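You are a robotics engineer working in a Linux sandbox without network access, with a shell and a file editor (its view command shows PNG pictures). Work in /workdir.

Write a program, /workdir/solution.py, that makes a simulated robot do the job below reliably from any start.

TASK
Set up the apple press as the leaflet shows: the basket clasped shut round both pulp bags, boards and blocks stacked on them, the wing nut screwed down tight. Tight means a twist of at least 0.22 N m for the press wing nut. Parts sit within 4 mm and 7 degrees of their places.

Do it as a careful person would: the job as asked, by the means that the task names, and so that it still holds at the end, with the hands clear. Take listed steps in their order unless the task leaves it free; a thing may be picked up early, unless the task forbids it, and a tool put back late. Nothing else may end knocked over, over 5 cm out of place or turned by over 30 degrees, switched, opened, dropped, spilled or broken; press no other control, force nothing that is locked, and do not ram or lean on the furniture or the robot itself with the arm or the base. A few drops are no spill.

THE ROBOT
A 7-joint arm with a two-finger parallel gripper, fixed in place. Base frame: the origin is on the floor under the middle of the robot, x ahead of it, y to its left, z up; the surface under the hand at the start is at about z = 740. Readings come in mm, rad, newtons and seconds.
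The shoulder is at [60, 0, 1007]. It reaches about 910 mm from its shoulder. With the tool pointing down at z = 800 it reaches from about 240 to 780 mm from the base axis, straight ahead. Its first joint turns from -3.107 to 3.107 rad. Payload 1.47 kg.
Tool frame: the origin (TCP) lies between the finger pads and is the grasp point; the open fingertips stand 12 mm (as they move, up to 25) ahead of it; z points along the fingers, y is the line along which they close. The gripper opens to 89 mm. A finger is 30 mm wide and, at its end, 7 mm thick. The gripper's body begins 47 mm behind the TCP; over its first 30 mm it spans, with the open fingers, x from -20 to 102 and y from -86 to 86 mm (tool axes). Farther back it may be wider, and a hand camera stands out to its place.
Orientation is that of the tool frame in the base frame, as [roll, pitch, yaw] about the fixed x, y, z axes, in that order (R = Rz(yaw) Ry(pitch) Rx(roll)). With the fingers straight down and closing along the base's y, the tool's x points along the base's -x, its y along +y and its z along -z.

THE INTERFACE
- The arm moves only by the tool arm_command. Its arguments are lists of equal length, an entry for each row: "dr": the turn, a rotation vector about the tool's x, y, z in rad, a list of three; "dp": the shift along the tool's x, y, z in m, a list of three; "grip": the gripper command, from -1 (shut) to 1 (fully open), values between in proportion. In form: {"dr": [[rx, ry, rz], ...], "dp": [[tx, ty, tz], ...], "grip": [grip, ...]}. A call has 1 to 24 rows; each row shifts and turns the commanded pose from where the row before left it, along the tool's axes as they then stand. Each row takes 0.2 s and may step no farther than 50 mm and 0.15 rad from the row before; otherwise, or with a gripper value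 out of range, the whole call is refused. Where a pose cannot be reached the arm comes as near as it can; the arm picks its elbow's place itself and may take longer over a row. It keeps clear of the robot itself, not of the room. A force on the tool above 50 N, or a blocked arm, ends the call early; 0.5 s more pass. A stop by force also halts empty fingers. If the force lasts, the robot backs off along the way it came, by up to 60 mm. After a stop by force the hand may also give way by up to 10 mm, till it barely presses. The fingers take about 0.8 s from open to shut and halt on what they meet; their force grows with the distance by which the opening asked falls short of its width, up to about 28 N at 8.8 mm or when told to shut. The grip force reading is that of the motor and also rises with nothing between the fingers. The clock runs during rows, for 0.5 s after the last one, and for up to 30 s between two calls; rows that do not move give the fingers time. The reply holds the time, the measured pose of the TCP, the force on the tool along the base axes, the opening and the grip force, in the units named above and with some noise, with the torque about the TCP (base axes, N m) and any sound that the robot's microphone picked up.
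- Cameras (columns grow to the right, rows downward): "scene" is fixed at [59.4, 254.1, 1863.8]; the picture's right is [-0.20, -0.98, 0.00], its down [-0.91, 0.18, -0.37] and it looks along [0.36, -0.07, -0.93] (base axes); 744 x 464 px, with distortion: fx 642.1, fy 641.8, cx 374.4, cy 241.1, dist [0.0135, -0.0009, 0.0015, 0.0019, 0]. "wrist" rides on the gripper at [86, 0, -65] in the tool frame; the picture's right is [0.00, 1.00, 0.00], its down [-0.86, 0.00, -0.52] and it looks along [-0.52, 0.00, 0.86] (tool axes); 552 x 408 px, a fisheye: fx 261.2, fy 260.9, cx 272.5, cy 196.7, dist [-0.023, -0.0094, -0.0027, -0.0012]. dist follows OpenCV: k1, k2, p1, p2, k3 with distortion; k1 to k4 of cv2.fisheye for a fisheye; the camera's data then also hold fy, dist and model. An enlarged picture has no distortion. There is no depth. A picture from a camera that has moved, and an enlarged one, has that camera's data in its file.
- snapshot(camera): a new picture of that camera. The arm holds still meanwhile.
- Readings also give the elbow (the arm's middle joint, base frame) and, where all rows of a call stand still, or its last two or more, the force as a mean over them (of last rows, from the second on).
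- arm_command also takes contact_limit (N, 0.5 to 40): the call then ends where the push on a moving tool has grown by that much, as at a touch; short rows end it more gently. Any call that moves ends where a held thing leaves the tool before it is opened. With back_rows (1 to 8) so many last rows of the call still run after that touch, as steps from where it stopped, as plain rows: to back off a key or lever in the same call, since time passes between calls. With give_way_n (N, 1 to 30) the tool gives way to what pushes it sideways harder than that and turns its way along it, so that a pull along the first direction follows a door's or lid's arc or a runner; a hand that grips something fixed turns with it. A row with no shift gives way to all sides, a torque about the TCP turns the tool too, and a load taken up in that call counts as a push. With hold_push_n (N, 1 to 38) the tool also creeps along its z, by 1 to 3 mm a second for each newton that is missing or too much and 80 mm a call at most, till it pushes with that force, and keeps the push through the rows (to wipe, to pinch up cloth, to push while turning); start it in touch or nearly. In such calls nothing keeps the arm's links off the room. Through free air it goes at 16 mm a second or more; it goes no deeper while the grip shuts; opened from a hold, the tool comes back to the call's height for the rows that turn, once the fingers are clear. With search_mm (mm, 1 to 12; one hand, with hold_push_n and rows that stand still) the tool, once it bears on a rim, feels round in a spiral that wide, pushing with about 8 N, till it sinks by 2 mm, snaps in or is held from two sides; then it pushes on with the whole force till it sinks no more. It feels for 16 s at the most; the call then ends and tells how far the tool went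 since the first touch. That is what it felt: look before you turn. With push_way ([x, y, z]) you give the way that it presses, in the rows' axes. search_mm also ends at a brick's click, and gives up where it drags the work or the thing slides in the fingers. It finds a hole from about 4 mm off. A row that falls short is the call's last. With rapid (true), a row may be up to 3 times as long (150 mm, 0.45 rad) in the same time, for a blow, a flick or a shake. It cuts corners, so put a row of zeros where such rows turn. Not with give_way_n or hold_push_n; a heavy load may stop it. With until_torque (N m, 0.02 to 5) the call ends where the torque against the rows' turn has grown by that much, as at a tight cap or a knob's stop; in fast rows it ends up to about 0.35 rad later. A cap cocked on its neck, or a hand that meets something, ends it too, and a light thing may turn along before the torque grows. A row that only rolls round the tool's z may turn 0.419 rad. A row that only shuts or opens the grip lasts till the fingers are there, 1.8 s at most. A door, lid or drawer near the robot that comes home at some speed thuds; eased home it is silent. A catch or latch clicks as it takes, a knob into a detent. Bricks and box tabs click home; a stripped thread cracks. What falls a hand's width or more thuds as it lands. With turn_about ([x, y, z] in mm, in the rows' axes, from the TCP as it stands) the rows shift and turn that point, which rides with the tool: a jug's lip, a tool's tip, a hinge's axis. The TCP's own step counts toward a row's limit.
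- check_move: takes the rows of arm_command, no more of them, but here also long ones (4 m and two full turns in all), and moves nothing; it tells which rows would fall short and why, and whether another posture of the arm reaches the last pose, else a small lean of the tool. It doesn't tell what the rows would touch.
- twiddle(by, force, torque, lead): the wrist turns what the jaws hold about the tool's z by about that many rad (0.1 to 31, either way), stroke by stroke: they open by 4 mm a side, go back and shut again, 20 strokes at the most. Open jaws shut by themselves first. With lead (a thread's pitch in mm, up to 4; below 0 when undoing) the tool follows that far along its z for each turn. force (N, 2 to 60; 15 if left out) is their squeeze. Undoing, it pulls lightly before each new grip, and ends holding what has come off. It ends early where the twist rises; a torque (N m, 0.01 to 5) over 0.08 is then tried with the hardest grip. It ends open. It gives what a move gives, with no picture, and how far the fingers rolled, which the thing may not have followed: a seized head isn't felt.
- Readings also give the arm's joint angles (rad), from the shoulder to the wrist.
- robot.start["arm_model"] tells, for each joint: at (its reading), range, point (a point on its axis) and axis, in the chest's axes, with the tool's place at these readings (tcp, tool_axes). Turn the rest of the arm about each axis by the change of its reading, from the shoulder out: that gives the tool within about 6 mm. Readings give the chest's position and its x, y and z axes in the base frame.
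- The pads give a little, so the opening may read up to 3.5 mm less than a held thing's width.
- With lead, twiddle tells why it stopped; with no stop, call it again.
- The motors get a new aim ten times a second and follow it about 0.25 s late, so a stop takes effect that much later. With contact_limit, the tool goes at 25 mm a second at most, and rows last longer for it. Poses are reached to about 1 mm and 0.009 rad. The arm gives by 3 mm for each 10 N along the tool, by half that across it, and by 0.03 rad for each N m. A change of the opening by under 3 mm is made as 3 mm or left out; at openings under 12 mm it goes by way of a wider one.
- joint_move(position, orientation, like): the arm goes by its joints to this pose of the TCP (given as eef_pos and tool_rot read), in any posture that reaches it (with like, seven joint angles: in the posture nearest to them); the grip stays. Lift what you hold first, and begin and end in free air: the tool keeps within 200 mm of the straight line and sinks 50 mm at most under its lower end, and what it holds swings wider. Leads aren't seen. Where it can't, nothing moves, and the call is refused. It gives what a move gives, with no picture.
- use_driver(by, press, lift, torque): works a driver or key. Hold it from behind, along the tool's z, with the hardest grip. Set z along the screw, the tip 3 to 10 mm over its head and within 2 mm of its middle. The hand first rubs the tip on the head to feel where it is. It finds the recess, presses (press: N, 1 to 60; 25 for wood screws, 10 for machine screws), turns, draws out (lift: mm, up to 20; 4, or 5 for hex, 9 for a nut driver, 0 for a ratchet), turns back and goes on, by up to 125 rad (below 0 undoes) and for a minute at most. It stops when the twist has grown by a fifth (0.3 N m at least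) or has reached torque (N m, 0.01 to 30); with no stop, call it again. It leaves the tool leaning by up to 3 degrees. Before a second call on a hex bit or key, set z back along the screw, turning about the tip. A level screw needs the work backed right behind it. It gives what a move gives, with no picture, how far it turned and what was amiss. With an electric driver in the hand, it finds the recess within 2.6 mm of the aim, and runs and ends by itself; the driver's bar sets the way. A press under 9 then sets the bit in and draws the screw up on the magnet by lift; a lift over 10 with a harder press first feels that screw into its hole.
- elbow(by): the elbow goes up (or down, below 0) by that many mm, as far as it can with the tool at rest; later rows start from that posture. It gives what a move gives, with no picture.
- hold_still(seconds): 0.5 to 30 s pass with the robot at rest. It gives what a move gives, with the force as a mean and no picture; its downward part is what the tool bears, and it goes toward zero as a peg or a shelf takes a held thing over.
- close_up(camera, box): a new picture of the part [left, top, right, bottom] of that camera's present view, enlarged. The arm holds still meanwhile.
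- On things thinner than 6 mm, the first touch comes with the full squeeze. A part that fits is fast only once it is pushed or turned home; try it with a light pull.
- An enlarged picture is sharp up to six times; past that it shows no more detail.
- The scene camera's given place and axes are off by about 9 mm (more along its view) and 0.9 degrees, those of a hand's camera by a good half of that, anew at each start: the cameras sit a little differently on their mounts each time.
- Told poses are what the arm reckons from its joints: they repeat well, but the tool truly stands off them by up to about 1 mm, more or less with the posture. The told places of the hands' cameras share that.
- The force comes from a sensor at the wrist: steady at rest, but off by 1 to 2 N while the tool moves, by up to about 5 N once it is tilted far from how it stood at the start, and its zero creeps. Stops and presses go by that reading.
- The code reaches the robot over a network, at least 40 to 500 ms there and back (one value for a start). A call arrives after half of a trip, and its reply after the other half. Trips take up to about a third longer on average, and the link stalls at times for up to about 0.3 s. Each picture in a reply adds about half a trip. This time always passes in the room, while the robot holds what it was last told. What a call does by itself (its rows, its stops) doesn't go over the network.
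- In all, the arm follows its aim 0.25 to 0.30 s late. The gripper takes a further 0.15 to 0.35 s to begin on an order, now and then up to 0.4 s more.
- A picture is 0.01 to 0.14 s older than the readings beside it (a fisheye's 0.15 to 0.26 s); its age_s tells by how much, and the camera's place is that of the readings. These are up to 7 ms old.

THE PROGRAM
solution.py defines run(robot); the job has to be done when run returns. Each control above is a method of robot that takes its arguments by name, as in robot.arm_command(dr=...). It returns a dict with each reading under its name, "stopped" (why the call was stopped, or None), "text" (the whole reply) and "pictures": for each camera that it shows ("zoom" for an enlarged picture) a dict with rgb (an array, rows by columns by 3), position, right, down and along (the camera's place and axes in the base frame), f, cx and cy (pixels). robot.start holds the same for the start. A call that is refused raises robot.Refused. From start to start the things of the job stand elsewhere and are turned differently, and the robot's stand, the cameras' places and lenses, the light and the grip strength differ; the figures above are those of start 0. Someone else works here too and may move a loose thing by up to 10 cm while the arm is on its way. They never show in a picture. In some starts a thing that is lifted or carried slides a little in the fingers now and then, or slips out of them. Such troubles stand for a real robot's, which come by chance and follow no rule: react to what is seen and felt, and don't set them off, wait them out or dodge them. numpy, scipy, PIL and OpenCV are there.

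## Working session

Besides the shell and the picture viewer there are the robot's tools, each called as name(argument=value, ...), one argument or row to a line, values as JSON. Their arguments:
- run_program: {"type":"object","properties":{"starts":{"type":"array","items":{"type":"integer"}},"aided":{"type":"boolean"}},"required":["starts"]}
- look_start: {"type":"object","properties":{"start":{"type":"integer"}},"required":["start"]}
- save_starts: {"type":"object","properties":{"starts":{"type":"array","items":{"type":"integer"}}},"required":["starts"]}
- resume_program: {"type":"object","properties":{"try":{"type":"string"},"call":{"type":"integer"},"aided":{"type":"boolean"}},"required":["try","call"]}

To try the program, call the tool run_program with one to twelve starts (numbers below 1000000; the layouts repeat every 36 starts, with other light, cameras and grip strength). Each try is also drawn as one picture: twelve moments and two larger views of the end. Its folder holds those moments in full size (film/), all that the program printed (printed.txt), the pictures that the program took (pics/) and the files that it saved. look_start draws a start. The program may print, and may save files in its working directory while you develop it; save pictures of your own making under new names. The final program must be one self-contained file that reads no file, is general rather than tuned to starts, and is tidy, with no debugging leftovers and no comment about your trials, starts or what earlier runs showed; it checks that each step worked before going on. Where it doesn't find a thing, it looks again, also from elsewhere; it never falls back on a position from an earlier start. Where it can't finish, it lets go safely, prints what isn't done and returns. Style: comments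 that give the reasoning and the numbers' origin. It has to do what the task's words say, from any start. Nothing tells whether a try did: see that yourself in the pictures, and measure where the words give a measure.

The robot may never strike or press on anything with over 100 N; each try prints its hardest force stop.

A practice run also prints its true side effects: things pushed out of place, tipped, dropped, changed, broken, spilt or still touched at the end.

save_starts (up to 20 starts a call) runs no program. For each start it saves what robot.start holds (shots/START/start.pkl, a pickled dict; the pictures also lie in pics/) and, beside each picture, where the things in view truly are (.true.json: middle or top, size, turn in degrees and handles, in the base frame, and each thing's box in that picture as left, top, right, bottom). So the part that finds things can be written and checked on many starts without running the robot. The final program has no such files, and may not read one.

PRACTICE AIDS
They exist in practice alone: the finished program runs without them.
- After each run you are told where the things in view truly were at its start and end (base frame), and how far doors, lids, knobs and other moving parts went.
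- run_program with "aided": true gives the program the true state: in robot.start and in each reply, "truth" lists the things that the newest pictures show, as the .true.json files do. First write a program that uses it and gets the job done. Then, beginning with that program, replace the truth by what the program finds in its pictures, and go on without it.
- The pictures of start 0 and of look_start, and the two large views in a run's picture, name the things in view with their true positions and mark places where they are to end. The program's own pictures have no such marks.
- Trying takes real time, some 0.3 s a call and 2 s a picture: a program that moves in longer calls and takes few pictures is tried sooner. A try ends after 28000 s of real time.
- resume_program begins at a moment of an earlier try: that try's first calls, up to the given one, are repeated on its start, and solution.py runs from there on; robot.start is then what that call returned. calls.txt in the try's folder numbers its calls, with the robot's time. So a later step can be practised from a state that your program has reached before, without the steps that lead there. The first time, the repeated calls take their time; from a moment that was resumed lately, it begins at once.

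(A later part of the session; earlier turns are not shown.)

resume_program(
  try="045_start38",
  call=451,
  aided=true,
)

```text
start 38: the program ran to its end; ended at 1805 s after 223 calls; force stops 0; side effects: none; picture: runs/046_start38/film.png
truly, at the start (base frame, mm): press pan middle [551.0, 0.0, 847.0], turned -90.0 degrees; basket half middle [485.0, 190.0, 787.0], turned -89.0 degrees; steel clasp middle [585.0, -373.0, 769.0], turned -111.0 degrees; apple pulp bag middle [600.0, 387.0, 784.0], turned -112.0 degrees; half-moon board middle [384.0, 167.0, 747.0], turned 45.0 degrees; basket half middle [606.0, 198.0, 787.0], turned -57.0 degrees; steel clasp middle [567.0, -419.0, 769.0], turned -111.0 degrees; apple pulp bag middle [497.0, 415.0, 784.0], turned 79.0 degrees; half-moon board middle [366.0, 316.0, 747.0], turned -140.0 degrees; press block middle [387.0, 45.0, 750.0], turned 0.0 degrees; press block middle [459.0, -344.0, 750.0], turned -69.0 degrees; press block middle [364.0, -85.0, 750.0], turned 98.0 degrees; press block middle [575.0, -147.0, 750.0], turned -171.0 degrees; thrust plate middle [459.0, -227.0, 748.0], turned -131.0 degrees; press wing nut middle [389.0, -393.0, 752.0], turned -98.0 degrees; clasp holder middle [577.0, -395.0, 752.0], turned -111.0 degrees
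truly, at the end (base frame, mm): press pan middle [497.0, 14.0, 847.0], turned -94.0 degrees; basket half middle [474.0, 16.0, 829.0], turned 86.0 degrees; steel clasp middle [512.0, 85.0, 863.0], turned 86.0 degrees; half-moon board middle [474.0, 16.0, 877.0], turned 85.0 degrees; basket half middle [538.0, 11.0, 829.0], turned -95.0 degrees; steel clasp middle [500.0, -58.0, 863.0], turned 85.0 degrees; apple pulp bag middle [537.0, 12.0, 826.0], turned -95.0 degrees; half-moon board middle [538.0, 11.0, 877.0], turned -96.0 degrees; press block middle [486.0, 16.0, 914.0], turned 84.0 degrees; press block middle [503.0, -8.0, 894.0], turned -5.0 degrees; press block middle [527.0, 11.0, 914.0], turned 84.0 degrees; press block middle [508.0, 34.0, 894.0], turned 175.0 degrees; thrust plate middle [506.0, 14.0, 932.0], turned -50.0 degrees; press wing nut middle [506.0, 13.0, 952.0], turned 79.0 degrees
FINAL half(0,1,0,0d) clasp(0,-1,0,0d) bag(2,0,0,-2d) board(0,2,0,-1d) half(0,1,0,-1d) clasp(0,-1,0,-1d) bag(-1,1,0,-1d) board(0,2,0,-2d) block(1,-1,0,-2d) block(1,-1,0,-1d) block(1,0,0,-2d) block(0,-1,0,-1d) plate(-1,0,0,0d) nut(0,0,0,0d)
```

```bash
cd /workdir && : > dev/resume.txt && cat dev/build.py && python dev/build.py tmp/built.py && wc -l tmp/built.py && awk 'length>120{print FILENAME":"FNR": "length": "$0}' tmp/built.py
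```

```text
"""python dev/build.py OUT : concatenates src/ into one file without the practice-only lines"""
import glob,re,sys,ast
HEAD='''"""Sets up an apple press as its leaflet shows.

The hand camera is calibrated on the fingers and on the press pan, and a sweep of the table finds the
parts by colour and by matching edge models. Then, in the leaflet's order, each part is looked at,
gripped, measured in the hand together with its seat, lowered by touch and inspected: basket halves,
clasps, pulp bags, boards, two layers of blocks, thrust plate and wing nut, which is tightened by its
measured twist. A part that slips out or has been moved is searched for and taken again.

Lengths are in mm and angles in rad, unless said otherwise.
"""
'''
out=[]
for f in sorted(glob.glob('/workdir/src/?_*.py')):
    lines=[]
    for l in open(f).read().split('\n'):
        if l.endswith('# build: plain'): l=re.sub(r' as \w+:.*',':',l)
        elif l.endswith('# build: drop'):
            m=re.match(r'(.*\S); (TRUE|HOOK)\(.*',l)
            if m and not m.group(1).lstrip().startswith('LOG'): l=m.group(1)
            else: continue
        elif re.match(r'\s*(TRUE|HOOK|LOG)\(',l): raise SystemExit('unmarked: '+l)
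        lines.append(l)
    out.append('\n'.join(lines).strip('\n'))
text=HEAD+'\n'+'\n\n\n'.join(out)+'\n'
assert not re.search(r'\b(LOG|TRUE|HOOK|KEEP|STATE|build:)',text),re.findall(r'.*\b(?:LOG|TRUE|HOOK|KEEP|STATE|build:).*',text)
ast.parse(text); open(sys.argv[1],'w').write(text); print(text.count('\n'),'lines, longest',max(map(len,text.split('\n'))))
2244 lines, longest 138
2244 tmp/built.py
tmp/built.py:107: 126: PLAIN, WARM, BROWN, RED, DARK = np.array([[0, 0, 0], [-0.1, 0.3, -0.3], [-0.35, 0.5, -0.4], [-0.6, 1.2, 0.1], [-1.1, 0, 0.2]])
tmp/built.py:251: 124:     shape.drawn &= (norm(shape.points[:, :2], axis=1) < 61.2) | (shape.points[:, 1] < 5) | (np.abs(shape.points[:, 0]) > 64)
tmp/built.py:414: 122:         self.points, self.weight = shape.points[seen], shape.weight[seen] * self.scale * np.minimum(stretch[keep], 1) ** 2
tmp/built.py:439: 138:         self.strength = ((size >= before) & (size > after)) * trust * size ** 2 / (size ** 2 + (2 * askew) ** 2 + (2.5 * view.grain) ** 2)
tmp/built.py:441: 127:         self.offset = offsets[2:-2] + np.clip(0.5 * (before - after) / np.minimum(before - 2 * size + after, -1e-9), -0.5, 0.5)
tmp/built.py:693: 124:             self._read(self.robot.joint_move(position=T[:3, 3].tolist(), orientation=angles.tolist(), like=joints.tolist()))
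tmp/built.py:797: 123:         return self._view(self.robot.close_up(camera="wrist", box=np.r_[middle - half, middle + half].astype(int).tolist())
tmp/built.py:851: 121: MATERIAL = dict(pan=IRON, basket=WOOD, bag=WOOD, holder=WOOD, board=WOOD, nut=IRON, plate=BLACK, block=WOOD, clasp=STEEL)
tmp/built.py:931: 121:                 weight = (view.holds(pixels) * clear[row, column] * steep ** 6).reshape(*self.size, 1).astype(np.float32)
tmp/built.py:947: 122:                 turned = cv2.warpAffine(pattern, cv2.getRotationMatrix2D((len(pattern) // 2,) * 2, yaw, 1), pattern.shape)
tmp/built.py:1031: 123:     strength = size / (size + 0.01 ** 2) * view.holds(np.indices(size.shape)[::-1].reshape(2, -1).T, 8).reshape(size.shape)
tmp/built.py:1169: 122:     middling = [g for g in found if kind in ("bag", "board", "block") and abs(apply(g.T, fingertip(g.width) * UP)[0]) < 1]
tmp/built.py:1177: 126:         for yaw, tilt in itertools.product(rad([90, -90]), rad([35, -35, 45, -45, 55, -55, 125, -125, 135, -135, 145, -145])):
tmp/built.py:1306: 125:                 if drop is not None and all(fits(g.width, shifted(goal @ g.T, share * leeway), fixed) for share in (0.5, 1)):
tmp/built.py:1403: 121:         self.rests = {kind: [np.eye(4)] for kind in COUNTS} | dict(clasp=[rolled("clasp", np.eye(4), (0, np.pi / 2, 0))])
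tmp/built.py:1453: 123:             poses = [self.eyes.facing(place, self.reach.bearing(place) + side, tilt, 360) for tilt in (0, 0.15, 0.3, 0.45)]
tmp/built.py:1500: 121:         """Views the pan from four sides, which the first time also calibrates the camera; returns whether it matched."""
tmp/built.py:1517: 127:         return all(settle([view], shape, T, [part.bulk for part in self.press[1:]], 1, 0.1)[1].support > 0.3 for view in views)
tmp/built.py:1549: 121:         if not any(self.arm.swing(self.outlook(bearing, r, 0.3)) for r in (470, 540, 400) for bearing in (0, 0.4, -0.4)):
tmp/built.py:1602: 125:         beyond = np.array([max(0, -cv2.pointPolygonTest(cv2.convexHull(self.field), spot, True)) for spot in spots.tolist()])
tmp/built.py:1669: 121:         fit = fit_widely([term(view, self.outline, lambda x, view=view: view.tool @ slid(x), screens) for view in views],
tmp/built.py:1970: 122:         above = self.planner().perch(pose(apply(self.pan.T, 370 * UP) - R @ self.eyes.mount[:3, 3], R), self.arm.gap, 235)
tmp/built.py:1978: 125:         terms = [term(view, thing.shape, lambda x: nudged(goal, middle, x[:3], x[3:]), self.solids(thing)) for view in views]
tmp/built.py:2051: 122:         """Lowers a part to aim, in the pan's frame, and lets go; one that is not in hand is first lifted off its seat."""
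```

```bash
cd /workdir && cat src/a_geometry.py src/c_vision.py
```

```text
import collections
import contextlib
import copy
import functools
import itertools

import numpy as np
import cv2
from scipy.spatial import ConvexHull, KDTree
from scipy.spatial.transform import Rotation

inv = np.linalg.inv
norm = np.linalg.norm
rad = np.radians
UP = np.array([0.0, 0.0, 1.0])


# ---------------------------------------------------------------- poses (4 x 4, mm)

def pose(place=(0, 0, 0), turn=(0, 0, 0)):
    """A pose from a place and either a rotation vector or a rotation matrix."""
    T = np.eye(4)
    T[:3, :3] = turn if np.ndim(turn) == 2 else Rotation.from_rotvec(turn).as_matrix()
    T[:3, 3] = place
    return T


def flat(x, y, z, yaw=0.0):
    return pose((x, y, z), (0, 0, yaw))


def apply(T, points):
    return np.asarray(points, float) @ T[:3, :3].T + T[:3, 3]


def shifted(T, by):
    return pose(by) @ T


def turn_of(T):
    return Rotation.from_matrix(T[:3, :3]).as_rotvec()


def yaw_of(T):
    return np.arctan2(T[1, 0], T[0, 0])


def lean_of(T):
    return np.arccos(np.clip(T[2, 2], -1, 1))


def wrap(angle):
    return (angle + np.pi) % (2 * np.pi) - np.pi


def nudged(T, pivot, shift, turn):
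    """T turned about a pivot and shifted, both in the frame that T is given in."""
    return pose(pivot + shift, turn) @ shifted(T, -pivot)


def between(A, B, share):
    """The pose that share of the way from A to B, straight and turning evenly."""
    turned = A[:3, :3] @ pose(turn=share * turn_of(inv(A) @ B))[:3, :3]
    return pose(A[:3, 3] + share * (B[:3, 3] - A[:3, 3]), turned)


# ---------------------------------------------------------------- shapes

def arc(r, first=0, last=360, n=48, at=(0, 0)):
    a = rad(np.linspace(first, last, n + 1))
    return np.c_[r * np.cos(a), r * np.sin(a)] + at


def level(xy, z):
    return np.c_[xy, np.full(len(xy), float(z))]


def prism(xy, low, high):
    return np.r_[level(xy, low), level(xy, high)]


def disc(r, low, high, n=32, at=(0, 0)):
    return prism(arc(r, n=n, at=at)[1:], low, high)


def box(x0, x1, y0, y1, low, high):
    return prism(np.array([[x0, y0], [x1, y0], [x1, y1], [x0, y1]], float), low, high)


def mirrored(points, axis):
    """The points and their mirror image."""
    return [points, points * (1 - 2 * np.eye(3)[axis])]


# How the materials differ from the table in the logarithms of brightness, redness and blueness (measured).
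PLAIN, WARM, BROWN, RED, DARK = np.array([[0, 0, 0], [-0.1, 0.3, -0.3], [-0.35, 0.5, -0.4], [-0.6, 1.2, 0.1], [-1.1, 0, 0.2]])


class Shape:
    """A thing as convex solids, with points along their edges for matching and for clearances.

    solids are (corners, tone) pairs; shells are alike but hide nothing; wires are extra lines such as
    the mouth of a hole; fillers hide and collide but are too rough to match against a picture.
    """

    def __init__(self, solids, wires=(), shells=(), fillers=(), step=2.5):
        self.faces, lines = [], []
        bodies = [*solids, *[(corners, None) for corners in fillers], *shells]
        for k, (corners, tone) in enumerate(bodies):
            hull = ConvexHull(corners)
            if k < len(solids) + len(fillers):
                self.faces.append(np.unique(hull.equations.round(5), axis=0))
            for f, (triangle, beside) in enumerate(zip(hull.simplices, hull.neighbors)):
                for j in range(3):
                    n1, n2 = hull.equations[f, :3], hull.equations[beside[j], :3]
                    if beside[j] > f and n1 @ n2 < 0.99999:
                        lines.append([*corners[triangle[j - 1]], *corners[triangle[j - 2]], *n1, *n2,
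                                      *(PLAIN if tone is None else tone), k, tone is not None])
        for wire in wires:
            lines += [[*a, *b, *np.zeros(9), -1, True] for a, b in zip(wire[:-1], wire[1:])]
        lines = np.array(lines)
        run = lines[:, 3:6] - lines[:, :3]
        length = norm(run, axis=1)
        count = np.maximum(1, np.round(length / step)).astype(int)
        line = np.repeat(np.arange(len(lines)), count)
        share = np.concatenate([(np.arange(n) + 0.5) / n for n in count])
        self.points = lines[line, :3] + run[line] * share[:, None]
        self.along = (run / length[:, None])[line]
        self.weight = (length / count / step)[line]
        self.side1, self.side2, self.tone = lines[line, 6:9], lines[line, 9:12], lines[line, 12:15]
        self.owner, self.drawn = lines[line, 15].astype(int), lines[line, 16] > 0
        self.crease = (self.side1 * self.side2).sum(1) < 0.75
        self.solids = [corners for corners, _ in bodies]
        self.corners = np.concatenate(self.solids)
        self.middle = (self.corners.min(0) + self.corners.max(0)) / 2
        self.radius = norm(self.corners - self.middle, axis=1).max()
        self.low = np.array([corners.min(0) for corners, _ in bodies[:len(self.faces)]])
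        self.high = np.array([corners.max(0) for corners, _ in bodies[:len(self.faces)]])
        # One point per 4 mm cell is enough for clearances.
        outline = np.r_[self.corners, self.points]
        self.probes = outline[np.unique(np.round(outline / 4), axis=0, return_index=True)[1]]

    def skin(self):
        """Points all over the solids' faces, about 8 mm apart."""
        points = []
        for corners in self.solids:
            for a, b, c in corners[ConvexHull(corners).simplices]:
                n = int(max(norm(b - a), norm(c - a), norm(c - b)) / 8) + 1
                i, j = np.tril_indices(n + 1)
                points.append(a + np.outer(i - j, b - a) / n + np.outer(j, c - a) / n)
        points = np.concatenate(points)
        return points[np.unique(np.round(points / (7, 7, 4)), axis=0, return_index=True)[1]]

    def hides(self, eye, points, owner=None):
        """Which of the points lie behind one of the solids, seen from eye (all in the shape's frame)."""
        ray = points - eye
        short_of = 1 - 0.4 / norm(ray, axis=1)
        hidden = np.zeros(len(points), bool)
        for k, faces in enumerate(self.faces):
            rate = ray @ faces[:, :3].T
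            meet = -(faces[:, :3] @ eye + faces[:, 3] + 0.05) / np.where(np.abs(rate) < 1e-9, 1e-9, rate)
            enter, leave = np.where(rate < 0, meet, 0).max(1), np.where(rate >= 0, meet, 1).min(1)
            hit = enter < np.minimum(leave, short_of)
            hidden |= hit if owner is None else hit & (owner != k)
        return hidden

    def visible(self, eye):
        """The edge points seen from eye, and which of them lie on an outline."""
        towards = eye - self.points
        front1, front2 = (towards * self.side1).sum(1) > 0, (towards * self.side2).sum(1) > 0
        outline = front1 != front2
        seen = np.flatnonzero(self.drawn & (outline | (self.crease & front1) | (self.owner < 0)))
        seen = seen[~self.hides(eye, self.points[seen], self.owner[seen])]
        return seen, outline[seen]

    def distance(self, points, limit):
        """The least distance of the points from the solids, up to limit; below 0 inside."""
        reach = max(limit, 0)
        for axis in (2, 0, 1):
            points = points[(points[:, axis] > self.low[:, axis].min() - reach)
                            & (points[:, axis] < self.high[:, axis].max() + reach)]
        if len(points):
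            close = ((points.max(0) > self.low - reach) & (points.min(0) < self.high + reach)).all(1)
            for k in np.flatnonzero(close):
                near = points[((points > self.low[k] - reach) & (points < self.high[k] + reach)).all(1)]
                if len(near):
                    limit = min(limit, (near @ self.faces[k][:, :3].T + self.faces[k][:, 3]).max(1).min())
        return limit


def clearance(shape, T, others, limit=15.0):
    """The gap between a shape at T and the nearest of others, a list of (shape, pose), up to limit."""
    for other, U in others:
        relative = inv(U) @ T
        if norm(apply(relative, shape.middle) - other.middle) < shape.radius + other.radius + limit:
            limit = other.distance(apply(relative, shape.probes), limit)
            limit = shape.distance(apply(inv(relative), other.probes), limit)
    return limit


np.set_printoptions(suppress=True, linewidth=220, precision=1)  # build: drop
KNOWN = {'stopped','time','eef_pos','tool_rot','ft_force','ft_torque','finger_gap','grip_force','joint angles','elbow','chest position','chest axes','text','pictures','truth','mean force',"joints allow a turn about the tool's z of", 'arm_model'}  # build: drop
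def LOG(*a): print(*a, file=open("log.txt", "a"))  # build: drop
STATE = dict(n=-1, truth=None)  # build: drop
def KEEP(p, gap): import pickle; pickle.dump({**p, 'gap': gap, 'truth': STATE['truth']}, open("pics.pks", "ab")); STATE['n'] += 1; return STATE['n']  # build: drop
def TRUE(job, thing, view): import probe; probe.compare(job, thing, view)  # build: drop
def HOOK(name, *a): import probe; getattr(probe, "on_" + name, lambda *a: 0)(*a)  # build: drop
from a_geometry import *  # build: drop


# ---------------------------------------------------------------- pictures and model fitting

class View:
    """A picture of the hand camera with its lens and the camera pose that the robot told."""

    def __init__(self, picture):
        self.rgb = picture["rgb"]
        axes = np.array([picture["right"], picture["down"], picture["along"]]).T
        self.told = pose(picture["position"], Rotation.from_matrix(axes).as_matrix())
        self.f, self.fy = picture["f"], picture.get("fy", picture["f"])
        self.centre = np.array([picture["cx"], picture["cy"]])
        self.fisheye = picture["dist"] if picture.get("model") == "fisheye" else None
        self.covered = np.zeros(self.rgb.shape[:2], np.uint8)
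        # Logarithms make edges equally strong in light and shade; the offset tames grain in the dark.
        log = np.log(cv2.GaussianBlur(self.rgb.astype(np.float32), (0, 0), 0.8) + 12)
        self.tones = np.dstack([log.mean(2), 2 * (log[..., 0] - log[..., 1]), 2 * (log[..., 2] - log[..., 1])])
        self.grain = np.median(norm(self.tones[::4, 2:] - self.tones[::4, :-2], axis=2)) / 2

    def pixels(self, points):
        """Where points, given in the camera's frame, show in the picture."""
        if self.fisheye is None:
            scale = 1 / np.maximum(points[:, 2], 1e-3)
        else:
            r = np.maximum(np.hypot(points[:, 0], points[:, 1]), 1e-9)
            angle = np.arctan2(r, points[:, 2])
            bent = np.minimum(angle, 1.3) ** 2
            scale = angle * (1 + bent * np.polyval(self.fisheye[::-1], bent)) / r
        return points[:, :2] * scale[:, None] * (self.f, self.fy) + self.centre

    def holds(self, pixels, margin=4):
        """Which pixels lie in the picture and are not covered by the hand."""
        height, width = self.rgb.shape[:2]
        inside = ((pixels > margin) & (pixels < np.array([width, height]) - 1 - margin)).all(1)
        if self.fisheye is not None:
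            # The fisheye's image circle ends a little over 1 rad off its axis.
            inside &= norm(pixels - self.centre, axis=1) < self.f
        column, row = pixels[inside].astype(int).T
        inside[inside] = self.covered[row, column] == 0
        return inside

    def silhouette(self, solids, T):
        """A mask of convex solids, given by their corners, at T in the camera's frame."""
        mask = np.zeros(self.rgb.shape[:2], np.uint8)
        shares = np.linspace(0, 1, 12)[:, None, None, None]
        for corners in solids:
            if len(corners) <= 24:
                # Long edges bend in the fisheye or pass behind the camera, so points along them count too.
                corners = (shares * corners[:, None] + (1 - shares) * corners).reshape(-1, 3)
            points = apply(T, corners)
            pixels = self.pixels(points[points[:, 2] > 2]).clip(-4000, 4000)
            if len(pixels):
                cv2.fillConvexPoly(mask, cv2.convexHull(np.round(pixels).astype(np.int32)), 1)
        return mask


class Edges:
    """A shape's visible edge points in one view, and the picture's edge strength across each of them.

    T is the shape's pose in the camera's frame; screens are (shape, pose) pairs that may hide it;
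    reach is how far to each side of an edge the picture is read, in mm.
    """

    def __init__(self, view, shape, T, screens, reach):
        seen, outline = shape.visible(inv(T)[:3, 3])
        at = apply(T, shape.points[seen])
        self.view = view
        pixels = view.pixels(at)
        along = view.pixels(apply(T, shape.points[seen] + 0.1 * shape.along[seen])) - pixels
        scale = view.f / norm(at, axis=1)
        stretch = norm(along, axis=1) / (0.1 * scale)
        keep = view.holds(pixels) & (stretch > 0.2)
        for screen, U in screens:
            keep[keep] = ~screen.hides(inv(U)[:3, 3], apply(inv(U), at[keep]))
        seen, outline, self.pixels, self.scale = seen[keep], outline[keep], pixels[keep], scale[keep]
        self.seen = seen
        # An edge counts by its length in the picture, and less still if it runs toward the camera.
        self.points, self.weight = shape.points[seen], shape.weight[seen] * self.scale * np.minimum(stretch[keep], 1) ** 2
        if not len(seen):
            return
        along = along[keep] / norm(along[keep], axis=1)[:, None]
        across = np.c_[-along[:, 1], along[:, 0]]
        outward = view.pixels(apply(T, self.points + 0.1 * (shape.side1 + shape.side2)[seen])) - self.pixels
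        self.across = across * np.where((outward * across).sum(1) < 0, -1, 1)[:, None]
        self.span = int(np.ceil(max(3, reach * np.median(self.scale))))
        offsets = np.arange(-self.span - 2, self.span + 3)
        spots = self.pixels[:, None] + offsets[None, :, None] * self.across[:, None]
        left, middle, right = (cv2.remap(view.tones, (spots + aside * along[:, None]).astype(np.float32), None,
                                         cv2.INTER_LINEAR, borderMode=cv2.BORDER_REPLICATE) for aside in (-2, 0, 2))
        profile = (left + middle + right) / 3
        drop = (profile[:, :-2] - profile[:, 2:]) / 2
        size = norm(drop, axis=2) + 1e-6
        # An edge of the picture that crosses the line also changes along it; at 27 degrees it counts half.
        askew = norm(left - right, axis=2)[:, 2:-2] / 4
        # An outline counts less where the step from the outside does not lead toward its material's colour.
        tone = shape.tone[seen, None]
        toward = (view.bare + tone - profile[:, 4:]) * (outline[:, None, None] & tone.any(2, keepdims=True))
        toward /= np.maximum(norm(toward, axis=2, keepdims=True), 0.35)
        agree = (drop[:, 1:-1] * toward).sum(2) / size[:, 1:-1]
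        trust = np.clip(0.8 - 0.3 * norm(toward, axis=2) + agree, 0.1, 1)
        before, size, after = size[:, :-2], size[:, 1:-1], size[:, 2:]
        # Saturating at a few times the grain keeps one strong edge from outweighing many faint ones.
        self.strength = ((size >= before) & (size > after)) * trust * size ** 2 / (size ** 2 + (2 * askew) ** 2 + (2.5 * view.grain) ** 2)
        self.size = size
        self.offset = offsets[2:-2] + np.clip(0.5 * (before - after) / np.minimum(before - 2 * size + after, -1e-9), -0.5, 0.5)

    def shifts(self, T):
        """How many pixels outward each point lies with the shape at T instead."""
        return ((self.view.pixels(apply(T, self.points)) - self.pixels) * self.across).sum(1)

    def nearest(self, width):
        """Offset in pixels and strength of the best edge within about width mm of each point."""
        width = np.maximum(width * self.scale, 1.0)[:, None]
        pull = self.strength * self.size ** 0.25 * np.exp(-0.5 * (self.offset / width) ** 2)
        best = np.arange(len(pull)), pull.argmax(1)
        return self.offset[best], self.strength[best]

    def support(self):
        """The weight of the points that lie on an edge of the picture, to half a millimetre or a pixel."""
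        width = np.maximum(0.5 * self.scale, 1.0)[:, None]
        return self.weight @ (self.strength * np.exp(-0.5 * (self.offset / width) ** 2)).max(1)


def traced(view, shape, T, width):
    """A copy of a shape with the very edges that an enlarged picture shows within about width mm of it at T."""
    edges = Edges(view, shape, T, (), 3 * width)
    offset, strength = edges.nearest(width)
    at = apply(T, edges.points)
    at[:, :2] += edges.across * (offset * at[:, 2] / view.f)[:, None]
    outline = copy.copy(shape)
    outline.points, outline.faces, outline.owner = shape.points.copy(), [], np.full(len(shape.points), -1)
    outline.points[edges.seen] = apply(inv(T), at)
    outline.drawn = np.isin(np.arange(len(shape.points)), edges.seen[strength > 0.3])
    return outline


class Fit:
    """Matches shapes to pictures by moving some parameters x, which are expected near 0.

    Each term is (view, shape, place, screens): place(x) is the shape's pose in that camera's frame.
    spread tells how far each parameter may be off; reach how far that may move an edge, in mm.
    A random search over the edge strengths picks the right edges, then least squares settles on them.
    """

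    def __init__(self, terms, spread, reach, start=0.0):
        self.terms, self.spread = terms, np.asarray(spread, float)
        self.x = np.zeros(len(spread)) + start
        self.support, self.count = 0.0, 0.0
        self.error = self.spread.copy()
        for share in (1.0, 0.4) if reach > 3 else (1.0,):
            self._search(reach * share, share)
        for width in (0.9, 0.6, 0.5):
            self._settle(width)
        found = [edges for edges, _ in self._read(1.5)]
        if found:
            self.count = sum(edges.weight.sum() for edges in found)
            self.support = sum(edges.support() for edges in found) / self.count

    def _read(self, reach):
        """Each term's edges and how they move, in pixels per spread of each parameter."""
        read = []
        for view, shape, place, screens in self.terms:
            edges = Edges(view, shape, place(self.x), screens, reach)
            if len(edges.points):
                slopes = [edges.shifts(place(self.x + 0.01 * step)) * 100 for step in np.diag(self.spread)]
                read.append((edges, np.array(slopes).T))
        return read

    def _search(self, reach, share):
        read = self._read(reach)
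        if not read:
            return
        total = sum(edges.weight.sum() for edges, _ in read)
        chance = np.random.default_rng(0)
        size = len(self.x)
        best = np.zeros((1, size))
        for narrowing in (1, 0.6, 0.35, 0.2, 0.1):
            tries = np.r_[best, best[chance.integers(len(best), size=700)]
                          + share * narrowing * chance.normal(size=(700, size))]
            score = -0.004 * ((tries + self.x / self.spread) ** 2).sum(1)
            for edges, slopes in read:
                blur = max(0.8, 0.2 * reach * narrowing * np.median(edges.scale))
                steps = np.arange(-edges.span, edges.span + 1)
                bell = np.exp(-0.5 * ((steps[:, None] - steps) / blur) ** 2).astype(np.float32)
                gain = np.pad(np.minimum(edges.strength.astype(np.float32) @ bell, 1), ((0, 0), (1, 1)))
                column = np.clip(np.rint(tries @ slopes.T).astype(int) + edges.span + 1, 0, 2 * edges.span + 2)
                score += gain[np.arange(len(gain)), column] @ edges.weight / total
            best = tries[np.argsort(-score)[:20]]
        self.x = self.x + best[0] * self.spread

    def _settle(self, width):
        slopes, misses, weights, widths = [], [], [], []
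        for edges, slope in self._read(3 * width):
            offset, strength = edges.nearest(width)
            slopes.append(slope / edges.scale[:, None])
            misses.append(offset / edges.scale)
            weights.append(edges.weight * strength)
            widths.append(np.maximum(width, 1 / edges.scale))
        if not slopes:
            return
        slopes, misses, weights, widths = map(np.concatenate, (slopes, misses, weights, widths))
        step = np.zeros(len(self.x))
        for _ in range(5):
            # Neighbouring points err alike, so each counts as a measurement good to only 0.7 mm.
            weight = weights / (1 + ((misses - slopes @ step) / widths) ** 2) ** 2 / 0.7 ** 2
            normal = slopes.T @ (slopes * weight[:, None]) + np.eye(len(step))
            step = np.linalg.solve(normal, slopes.T @ (weight * misses) - self.x / self.spread)
        self.x = self.x + step * self.spread
        self.error = np.sqrt(np.diag(inv(normal))) * self.spread


def fit_widely(terms, spread, reach, wider):
    """A Fit, or one with the spread wider by these factors where that matches clearly better."""
    near, far = Fit(terms, spread, reach), Fit(terms, np.multiply(spread, wider), 2.5 * reach)
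    return far if far.support > near.support + 0.04 else near
```

```bash
cd /workdir && cat src/e_eyes.py src/f_find.py
```

```text
from d_arm import *  # build: drop


# ---------------------------------------------------------------- the hand camera

WOOD, IRON, BLACK, STEEL, BARE, WARM_WOOD = range(6)
TABLE = 740.0


def ramp(value, none, full):
    return np.clip((value - none) / (full - none), 0, 1)


def table_colour(views, like=None):
    """The usual tones of the table round the spots under the camera, of all that shows there in a colour like that."""
    tones = []
    for view in views:
        around = np.mgrid[-240:241:10, -240:241:10].reshape(2, -1).T + view.T[:2, 3]
        pixels = view.pixels(apply(inv(view.T), level(around[norm(around, axis=1) > 330], TABLE)))
        column, row = pixels[view.holds(pixels)].astype(int).T
        tones.append(view.tones[row, column])
    tones = np.concatenate(tones)
    if like is None:
        # The table is less red than the floor beside it and than nearly all things on it.
        like = np.median(tones[tones[:, 1] < np.percentile(tones[:, 1], 40)], axis=0)
    tones = tones[norm(tones[:, 1:] - like[1:], axis=1) < 0.15]
    return np.median(tones, axis=0) if len(tones) > 100 else like


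def materials(view):
    """Per pixel, how far it looks like each material, judged against the bare table's tones."""
    light, red, blue = np.moveaxis(view.tones - view.bare, 2, 0)
    # In these units bags are 0.4 warmer than the table and wood 0.5 to 1; red paint is 0.8 redder or
    # more and the boards 0.5; the plate is 0.8 darker and, unlike a shadow, 0.35 cooler. The table in
    # a stand's shade may be as warm as a bag, so wood is also told by a stricter measure.
    warm, iron = red - blue, ramp(red, 0.55, 0.8)
    cool = ramp(warm, -0.08, -0.22)
    return np.dstack([ramp(warm, 0.12, 0.3) * (1 - iron), iron, ramp(light, -0.3, -0.55) * cool,
                      np.maximum(cool, ramp(light, 0.2, 0.35) * (warm < 0.15)) * (light > -0.4),
                      ramp(np.abs(warm + 0.04), 0.3, 0.2), ramp(warm, 0.3, 0.48) * (1 - iron)]).astype(np.float32)


def term(view, shape, place, screens=()):
    """A Fit term from poses in the base frame: place(x) for the shape, (shape, pose) pairs for the screens."""
    back = inv(view.T)
    return view, shape, lambda x: back @ place(x), [(other, back @ U) for other, U in screens]


def settle(views, shape, T, others=(), slide=4.0, twist=5.0, widely=False):
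    """Fits a thing that rests on a level support, within about slide mm and twist degrees: (pose, Fit)."""
    pivot = apply(T, shape.middle)

    def moved(x):
        return nudged(T, pivot, (x[0], x[1], 0), (0, 0, rad(x[2])))

    task = ([term(view, shape, moved, others) for view in views], [slide, slide, twist],
            2.5 * max(slide, rad(twist) * shape.radius / 2))
    fit = fit_widely(*task, 3) if widely else Fit(*task)
    return moved(fit.x), fit


class Eyes:
    """Takes pictures with the hand camera and learns how it truly sits on its mount."""

    def __init__(self, robot, arm):
        self.robot, self.arm = robot, arm
        self.mount = inv(arm.T) @ View(robot.start["pictures"]["wrist"]).told
        self.nudge, self.bare, self.fingers = np.eye(4), None, []
        self.first = self._view(robot.start["pictures"]["wrist"])
        self.bare = table_colour([self.first])

    def _view(self, picture):
        view = View(picture)
        # The told places of camera and TCP differ by about 1 mm, and it is the TCP's that moves go by.
        view.tool, view.gap = pose(self.arm.T[:3, 3], (view.told @ inv(self.mount))[:3, :3]), self.arm.gap
        view.told = view.tool @ self.mount
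        view.number = KEEP({**picture, 'arm': self.arm.T}, view.gap)  # build: drop
        return self.frame(view)

    def frame(self, view):
        """Gives a view its true camera pose as far as known, a mask of what the hand covers, and its materials."""
        fingers, palm = jaws(view.gap)
        view.T = view.told @ self.nudge
        view.covered = cv2.dilate(view.silhouette(fingers + palm, inv(self.mount @ self.nudge)), np.ones((7, 7)))
        view.bare = self.bare if view.fisheye is None else table_colour([view], self.bare)
        view.materials = materials(view)
        return view

    def look(self):
        return self._view(self.robot.snapshot(camera="wrist")["pictures"]["wrist"])

    def zoom(self, points):
        """An enlarged picture of points in the base frame, with a border of 12 fisheye pixels."""
        size = np.array(self.first.rgb.shape[1::-1])
        pixels = self.first.pixels(apply(inv(self.arm.T @ self.mount @ self.nudge), points)).clip(0, size)
        # Nothing shows below the palm's edge.
        palm = self.first.pixels(apply(inv(self.mount @ self.nudge), [(25, 0, -47)]))[0, 1]
        pixels[:, 1] = np.minimum(pixels[:, 1], palm)
        # Enlarging is sharp up to six times, that is down to a box of 92 pixels.
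        half = np.clip(np.ptp(pixels, axis=0).max() / 2 + 12, 46, 180)
        middle = ((pixels.min(0) + pixels.max(0)) / 2).clip(half, size - half)
        return self._view(self.robot.close_up(camera="wrist", box=np.r_[middle - half, middle + half].astype(int).tolist())
                          ["pictures"]["zoom"])

    def facing(self, target, yaw, tilt, distance):
        """The tool pose that has the target in the middle of the picture, that far from the camera."""
        R = pointing(yaw, tilt)
        return pose(target - R @ apply(self.mount, (0, 0, distance)), R)

    def _finger_terms(self, nudge):
        return [(view, shape, lambda x: inv(self.mount @ nudge(x)), ()) for view, shape in self.fingers]

    def calibrate_on_fingers(self):
        """Finds the camera's place on the hand from the fingers at three openings."""
        for gap in (16, 44, FULL_GAP):
            fingers, palm = jaws(self.arm.jaws(gap))
            view = self.zoom(apply(self.arm.T, np.concatenate(fingers)))
            view.covered[:] = 0
            self.fingers.append((view, Shape([(layer, DARK) for layer in fingers], fillers=palm, step=1.5)))
        # The mount is off by about 5 mm and half a degree; along the view it may be several times that.
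        starts = [pose((0, 0, z)) for z in (-21, -14, -7, 0, 7, 14, 21)]
        fits = [Fit(self._finger_terms(lambda x: start @ pose(x[:3], x[3:])), [4, 4, 4, 0.006, 0.006, 0.006], 12)
                for start in starts]
        start, fit = max(zip(starts, fits), key=lambda entry: entry[1].support)
        self.nudge = start @ pose(fit.x[:3], fit.x[3:])
        LOG("fingers", self.nudge[:3, 3], turn_of(self.nudge) * 200, f"{fit.support:.2f}")  # build: drop

    def calibrate_on_pan(self, views, T, fine):
        """Finds the camera's turn from views of the pan, whose height is known; returns its pose and the Fit.

        The focal length may be off by up to 1 %, which acts like a stretch along the line of sight.
        Turning and stretching about the fingertips leaves what they have shown untouched.
        """
        nudge, pivot = self.nudge, apply(inv(self.mount @ self.nudge), 20 * UP)

        def turned(x):
            return nudge @ pose(pivot + x[:3], x[3:6]) @ np.diag([1, 1, 1 + x[6], 1]) @ pose(-pivot)

        def moved(x):
            return shifted(T, (*x[7:9], 0)) @ flat(0, 0, 0, x[9])

        terms = [(view, SHAPE["pan"], lambda x, view=view: inv(view.told @ turned(x)) @ moved(x), ()) for view in views]
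        if fine:
            fit = Fit(terms + self._finger_terms(turned), [0.2, 0.2, 0.5, 0.003, 0.003, 0.003, 0.003, 1, 1, 0.012], 3)
        else:
            # The fingers tell least about the camera's nod, so the search starts from three of those.
            fit = max((Fit(terms, [0.01, 0.01, 0.01, 0.008, 0.008, 0.004, 0.005, 5, 5, 0.001], 15, nod * np.eye(10)[3])
                       for nod in (-0.015, 0, 0.015)), key=lambda fit: fit.support)
        self.nudge = turned(fit.x)
        for view in views:
            self.frame(view)
        LOG("pan", self.nudge[:3, 3], turn_of(self.nudge) * 200, f"f {norm(self.nudge[:3, 2]) * 100 - 100:.2f}", moved(fit.x)[:3, 3], f"{np.degrees(yaw_of(moved(fit.x))):.1f} {fit.support:.2f}")  # build: drop
        return moved(fit.x), fit
from e_eyes import *  # build: drop


# ---------------------------------------------------------------- finding things

MATERIAL = dict(pan=IRON, basket=WOOD, bag=WOOD, holder=WOOD, board=WOOD, nut=IRON, plate=BLACK, block=WOOD, clasp=STEEL)
COUNTS = dict(basket=2, bag=2, holder=1, clasp=2, board=2, nut=1, plate=1, block=4)
CELL = 2.5


class Thing:
    """Something on the table. A clasp knows the holder that it stands in, and a part of the press its seat."""

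    def __init__(self, kind, T, holder=None):
        self.kind, self.shape, self.T, self.holder, self.seat = kind, SHAPE[kind], T, holder, None

    @property
    def middle(self):
        return apply(self.T, self.shape.middle)

    @property
    def bulk(self):
        return BULK[self.kind], self.T

    def hides(self, eye, other):
        """The share of another thing that lies behind this one, seen from eye."""
        back = inv(self.T)
        return BULK[self.kind].hides(apply(back, eye), apply(back @ other.T, other.shape.probes[::5])).mean()


def slices(shape, rest):
    """(height, mask) for cuts through a resting shape, near its top and foot if it is tall, round its middle."""
    corners, middle = apply(rest, shape.corners), apply(rest, shape.middle)
    half = int(norm((corners - middle)[:, :2], axis=1).max() / CELL) + 5
    grid = np.mgrid[-half:half + 1, -half:half + 1].reshape(2, -1).T * CELL + middle[:2]
    heights = np.arange(corners[:, 2].min() + 1, corners[:, 2].max(), 2.0)
    masks = np.zeros((len(heights), len(grid)), np.float32)
    for mask, height in zip(masks, heights):
        points = apply(inv(rest), level(grid, height))
        for faces in shape.faces:
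            mask[(points @ faces[:, :3].T + faces[:, 3]).max(1) < 0] = 1
    broad = np.flatnonzero(masks.sum(1) > 0.6 * masks.sum(1).max())
    ends = (broad[0], broad[-1]) if broad[-1] - broad[0] > 12 else (broad[-1],)
    return [(heights[k], masks[k].reshape(2 * half + 1, -1)) for k in ends]


class Chart:
    """What several views agree to lie over each cell of a patch of the table, at any height."""

    def __init__(self, views, table, low, high):
        self.views, self.table, self.low, self.high = views, table, np.array(low, float), high
        self.size = tuple(((np.array(high) - low) / CELL).astype(int))
        self.grid = np.indices(self.size).reshape(2, -1).T * CELL + self.low
        self.layers, self.region = {}, np.ones(self.size, bool)
        self.clear = [np.ones(view.rgb.shape[:2], bool) for view in views]

    def table_top(self):
        """The cells of the largest bare area, with the gaps that things on it leave filled in."""
        bare = cv2.morphologyEx((self.layer(0)[..., BARE] > 0.6).astype(np.uint8), cv2.MORPH_OPEN, np.ones((7, 7)))
        _, labels, stats, _ = cv2.connectedComponentsWithStats(bare)
        top = np.pad(labels == 1 + stats[1:, cv2.CC_STAT_AREA].argmax(), 50)
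        # A closing by 110 mm spans the pan.
        grown = cv2.distanceTransform((~top).astype(np.uint8), cv2.DIST_L2, 5) < 110 / CELL
        return (cv2.distanceTransform(grown.astype(np.uint8), cv2.DIST_L2, 5) > 105 / CELL)[50:-50, 50:-50]

    def leave_out(self, press, stands):
        """Leaves out what the press hides, and what lies under or behind the stands, where print mimics parts."""
        self.region &= (norm(self.grid - press[0].T[:2, 3], axis=1) > 75).reshape(self.size)
        for (view, clear), part in itertools.product(zip(self.views, self.clear), press):
            clear &= view.silhouette(part.bulk[0].solids, inv(view.T) @ part.T) == 0
        for stand in stands:
            local = apply(inv(stand.T), level(self.grid, self.table))[:, :2]
            behind = local[:, 1] > 0 if inv(stand.T)[1, 3] < 0 else local[:, 1] < 194
            self.region &= ~(behind & (np.abs(local[:, 0]) < 230)).reshape(self.size)

    def layer(self, height):
        """The materials at that height over the table; steep, near views count most, since they see tops."""
        height = 5 * round(height / 5)
        if height not in self.layers:
            total, weights = 0, 1e-3
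            for view, clear in zip(self.views, self.clear):
                points = level(self.grid, self.table + height)
                pixels = view.pixels(apply(inv(view.T), points))
                steep = (view.T[2, 3] - points[:, 2]) / norm(points - view.T[:3, 3], axis=1)
                column, row = np.rint(pixels).astype(int).clip(0, np.array(view.rgb.shape[1::-1]) - 1).T
                weight = (view.holds(pixels) * clear[row, column] * steep ** 6).reshape(*self.size, 1).astype(np.float32)
                total = total + weight * view.materials[row, column].reshape(*self.size, -1)
                weights = weights + weight
            self.layers[height] = total / weights
        return self.layers[height]

    def candidates(self, kind, rest, count, least=0.25):
        """The best poses for a kind of thing: its material inside its outline, and not round it."""
        shape = BULK[kind]
        cuts, yaws = slices(shape, rest), range(0, 360, 8)
        scores = np.zeros((len(yaws), *self.size), np.float32)
        for height, inside in cuts:
            ring = cv2.dilate(inside, cv2.getStructuringElement(cv2.MORPH_ELLIPSE, (7, 7))) - inside
            pattern = (inside / inside.sum() - 0.8 * ring / ring.sum()) / len(cuts)
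            layer = self.layer(height)[..., MATERIAL[kind]].copy()
            for score, yaw in zip(scores, yaws):
                turned = cv2.warpAffine(pattern, cv2.getRotationMatrix2D((len(pattern) // 2,) * 2, yaw, 1), pattern.shape)
                score += cv2.filter2D(layer, -1, turned, borderType=cv2.BORDER_CONSTANT)
        best, found = scores.max(0), []
        peaks = np.argwhere((best == cv2.dilate(best, np.ones((9, 9)))) & (best > least) & self.region)
        for i, j in sorted(peaks.tolist(), key=lambda peak: -best[peak[0], peak[1]])[:count]:
            turned = flat(0, 0, self.table, rad(yaws[scores[:, i, j].argmax()])) @ rest
            place = self.low + CELL * np.array([i, j]) - apply(turned, shape.middle)[:2]
            found.append(shifted(turned, (*place, 0)))
        return found


def contrast(thing, views, known):
    """The share of a thing's unhidden silhouette that shows its material, less the share of a rim round it."""
    if MATERIAL[thing.kind] == STEEL and len(views) > 1:
        # Steel mirrors what is above it, and so stands out in some views only.
        return max(contrast(thing, [view], known) for view in views)
    channels = [WOOD, WARM_WOOD] if MATERIAL[thing.kind] == WOOD else [MATERIAL[thing.kind]]
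    sums, areas, whole = np.zeros((2, len(channels))), np.zeros(2), 1
    for view in views:
        inside = view.silhouette(thing.bulk[0].solids, inv(view.T) @ thing.T)
        whole = max(whole, (inside > view.covered).sum())
        width = 2 * int(np.ceil(6 * view.f / norm(thing.middle - view.T[:3, 3]))) + 1
        rim = cv2.dilate(inside, np.ones((width, width))) - cv2.dilate(inside, np.ones((3, 3)))
        for other in known:
            apart = norm(other.middle - thing.middle) - other.shape.radius
            in_front = apart < 350 and other.hides(view.T[:3, 3], thing)
            if in_front or apart < 180:
                covered = view.silhouette(other.bulk[0].solids, inv(view.T) @ other.T) > 0
                rim[covered] = 0
                if in_front:
                    inside[covered] = 0
        for k, mask in enumerate((inside, rim)):
            values = view.materials[mask > view.covered][:, channels]
            sums[k] += values.sum(0)
            areas[k] += len(values)
    # A small remnant proves nothing, so it counts as if half a silhouette had been looked at.
    return (sums[0] / max(areas[0], whole / 2) - sums[1] / (areas[1] + 1)).max()


def rate(thing, views, known, **play):
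    """Settles a thing on the edges in the views and tells how well it matches: over 1 if true, under 0.8 if not."""
    thing.T, fit = settle(views, thing.shape, thing.T, [other.bulk for other in known], **play)
    thing.why = contrast(thing, views, known), fit.support  # build: drop
    return contrast(thing, views, known) + 0.7 * fit.support


def steepest(views, place, count):
    """The views that show a place most nearly from above."""
    showing = [view for view in views if view.holds(view.pixels(apply(inv(view.T), [place])))[0]]
    return sorted(showing, key=lambda view: norm(view.T[:2, 3] - place[:2]))[:count]


def crowded(thing, others, depth):
    """Whether a thing would lie that deep in one of the others."""
    return (any(norm(thing.middle - other.middle) < 15 for other in others)
            or clearance(thing.shape, thing.T, [(other.shape, other.T) for other in others]) < -depth)


def pick_out(chart, wanted, known, least=0.8):
    """Things whose colour and edges both match and that lie clear of the known ones and of each other.

    wanted holds (kind, how many, the poses in which it may rest) triples; least is the rating that they need.
    """
    rated = []
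    for kind, count, rests in wanted:
        for T in [T for rest in rests for T in chart.candidates(kind, rest, 12 + 8 * COUNTS.get(kind, 1))]:
            thing = Thing(kind, T)
            views = steepest(chart.views, thing.middle, 3)
            if views and not crowded(thing, known, 8) and contrast(thing, views, known) > 0.25:
                rated.append((rate(thing, views, known), thing))
    found, left = [], {kind: count for kind, count, _ in wanted}
    for rating, thing in sorted(rated, key=lambda entry: -entry[0]):
        if not crowded(thing, known + found, 3):
            LOG("  found" if left[thing.kind] and rating > least else "  passed", thing.kind, thing.middle, f"{np.degrees(yaw_of(thing.T)):.0f} lean {np.degrees(lean_of(thing.T)):.0f}", np.array(thing.why) * 100, round(rating, 2)) if rating > least - 0.15 else 0  # build: drop
            if left[thing.kind] and rating > least:
                left[thing.kind] -= 1
                found.append(thing)
    return found


def line_maps(view, blur):
    """For eight directions, how much more the edges near each pixel run that way than any other."""
    dx, dy = (cv2.Sobel(view.tones, cv2.CV_32F, *order) / 8 for order in ((1, 0), (0, 1)))
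    doubled = cv2.GaussianBlur(np.dstack([(dx * dx - dy * dy).sum(2), 2 * (dx * dy).sum(2)]), (0, 0), 1.5)
    size = norm(doubled, axis=2)
    # Saturating low lets the faint rim of a foot plate count as much as print.
    strength = size / (size + 0.01 ** 2) * view.holds(np.indices(size.shape)[::-1].reshape(2, -1).T, 8).reshape(size.shape)
    angle = np.arctan2(doubled[..., 1], doubled[..., 0])
    maps = np.array([strength * np.maximum(0, -np.cos(angle - k * np.pi / 4)) ** 4 for k in range(8)], np.float32)
    return np.array([cv2.GaussianBlur(one, (0, 0), blur) for one in maps - maps.mean(0)])


def line_scores(views, maps, places, table):
    """For each (x, y, yaw) of a stand, how well the rims of its board and foot run along edges of the pictures."""
    rims = np.array([[(-210, 0, 2), (-210, 150, 264), (210, 150, 264), (210, 0, 2), (-210, 0, 2)],
                     [(-210, 0, 2), (-210, 194, 2), (210, 194, 2), (210, 0, 2), (-210, 0, 2)]], float)
    runs = np.diff(rims, axis=1).reshape(-1, 3)
    points = np.concatenate([rims[:, :-1].reshape(-1, 3) + share * runs for share in np.arange(0.1, 1, 0.16)])
    along = np.tile(runs / 200, (6, 1))
    cos, sin = np.cos(places[:, 2:]), np.sin(places[:, 2:])
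    ends = [np.dstack([p[:, 0] * cos - p[:, 1] * sin + places[:, :1], p[:, 0] * sin + p[:, 1] * cos + places[:, 1:2],
                       p[:, 2] + table + 0 * cos]).reshape(-1, 3) for p in (points, points + along)]
    total = 0
    for view, lines in zip(views, maps):
        first, second = (view.pixels(apply(inv(view.T), end)) for end in ends)
        direction = np.rint(np.arctan2(*(second - first).T[::-1]) * 8 / np.pi).astype(int) % 8
        column, row = first.astype(int).clip(0, np.array(lines.shape[:0:-1]) - 1).T
        total = total + lines[direction, row, column] * view.holds(first)
    return total.reshape(len(places), -1).mean(1)


def find_stands(chart, views):
    """The two leaflet stands, which have the table's colour and so are found by their long edges alone."""
    shape, chance, found = SHAPE["stand"], np.random.default_rng(0), []
    spots = chart.grid.reshape(*chart.size, 2)[::10, ::10][chart.region[::10, ::10]]
    spots = spots[norm(spots, axis=1) > 600]
    maps = {blur: [line_maps(view, blur) for view in views] for blur in (6, 4, 2.5, 1.5)}
    for _ in range(2):
        places = np.array([(*spot - apply(flat(0, 0, 0, yaw), shape.middle)[:2], yaw)
                           for spot in spots for yaw in rad(np.arange(0, 360, 6))])
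        for blur, spread, keep in ((6, 0, 600), (4, 12, 300), (2.5, 6, 100), (1.5, 3, 16)):
            if spread:
                places = np.repeat(places, 20, axis=0)
                places += chance.normal(size=places.shape) * spread * np.array([1, 1, 0.005])
            scores = np.concatenate([line_scores(views, maps[blur], batch, chart.table)
                                     for batch in np.array_split(places, len(places) // 2000 + 1)])
            places = places[np.argsort(-scores)]
            # One survivor per neighbourhood keeps the candidates diverse.
            places = places[np.sort(np.unique(np.round(places / (50, 50, 0.25)), axis=0, return_index=True)[1])[:keep]]
        T, fit = max((settle(views, shape, flat(x, y, chart.table, yaw), slide=4, twist=1.5) for x, y, yaw in places),
                     key=lambda entry: entry[1].support * np.sqrt(entry[1].count))
        LOG("  stand", T[:3, 3], f"{np.degrees(yaw_of(T)):.0f} {fit.support:.2f} {fit.count:.0f}")  # build: drop
        found.append(Thing("stand", T))
        # Two stands cannot overlap, and searching beside the first keeps it from crowding out the second.
        spots = spots[norm(spots - found[0].middle[:2], axis=1) > 380]
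    return found


def turn_of_keys(views, T):
    """The pan's pose turned so that its keys lie where the views show least of the red floor."""
    keys = level(np.c_[np.r_[-72:-51:3, 54:73:3], np.zeros(14)], FLOOR)

    def redness(U):
        pixels = [view.pixels(apply(inv(view.T) @ U, keys)) for view in views]
        return np.mean([view.tones[row, column, :2].sum() for view, some in zip(views, pixels)
                        for column, row in some[view.holds(some)].astype(int)])

    return min((T @ flat(0, 0, 0, yaw) for yaw in rad(np.arange(-90, 90, 0.5))), key=redness)
```

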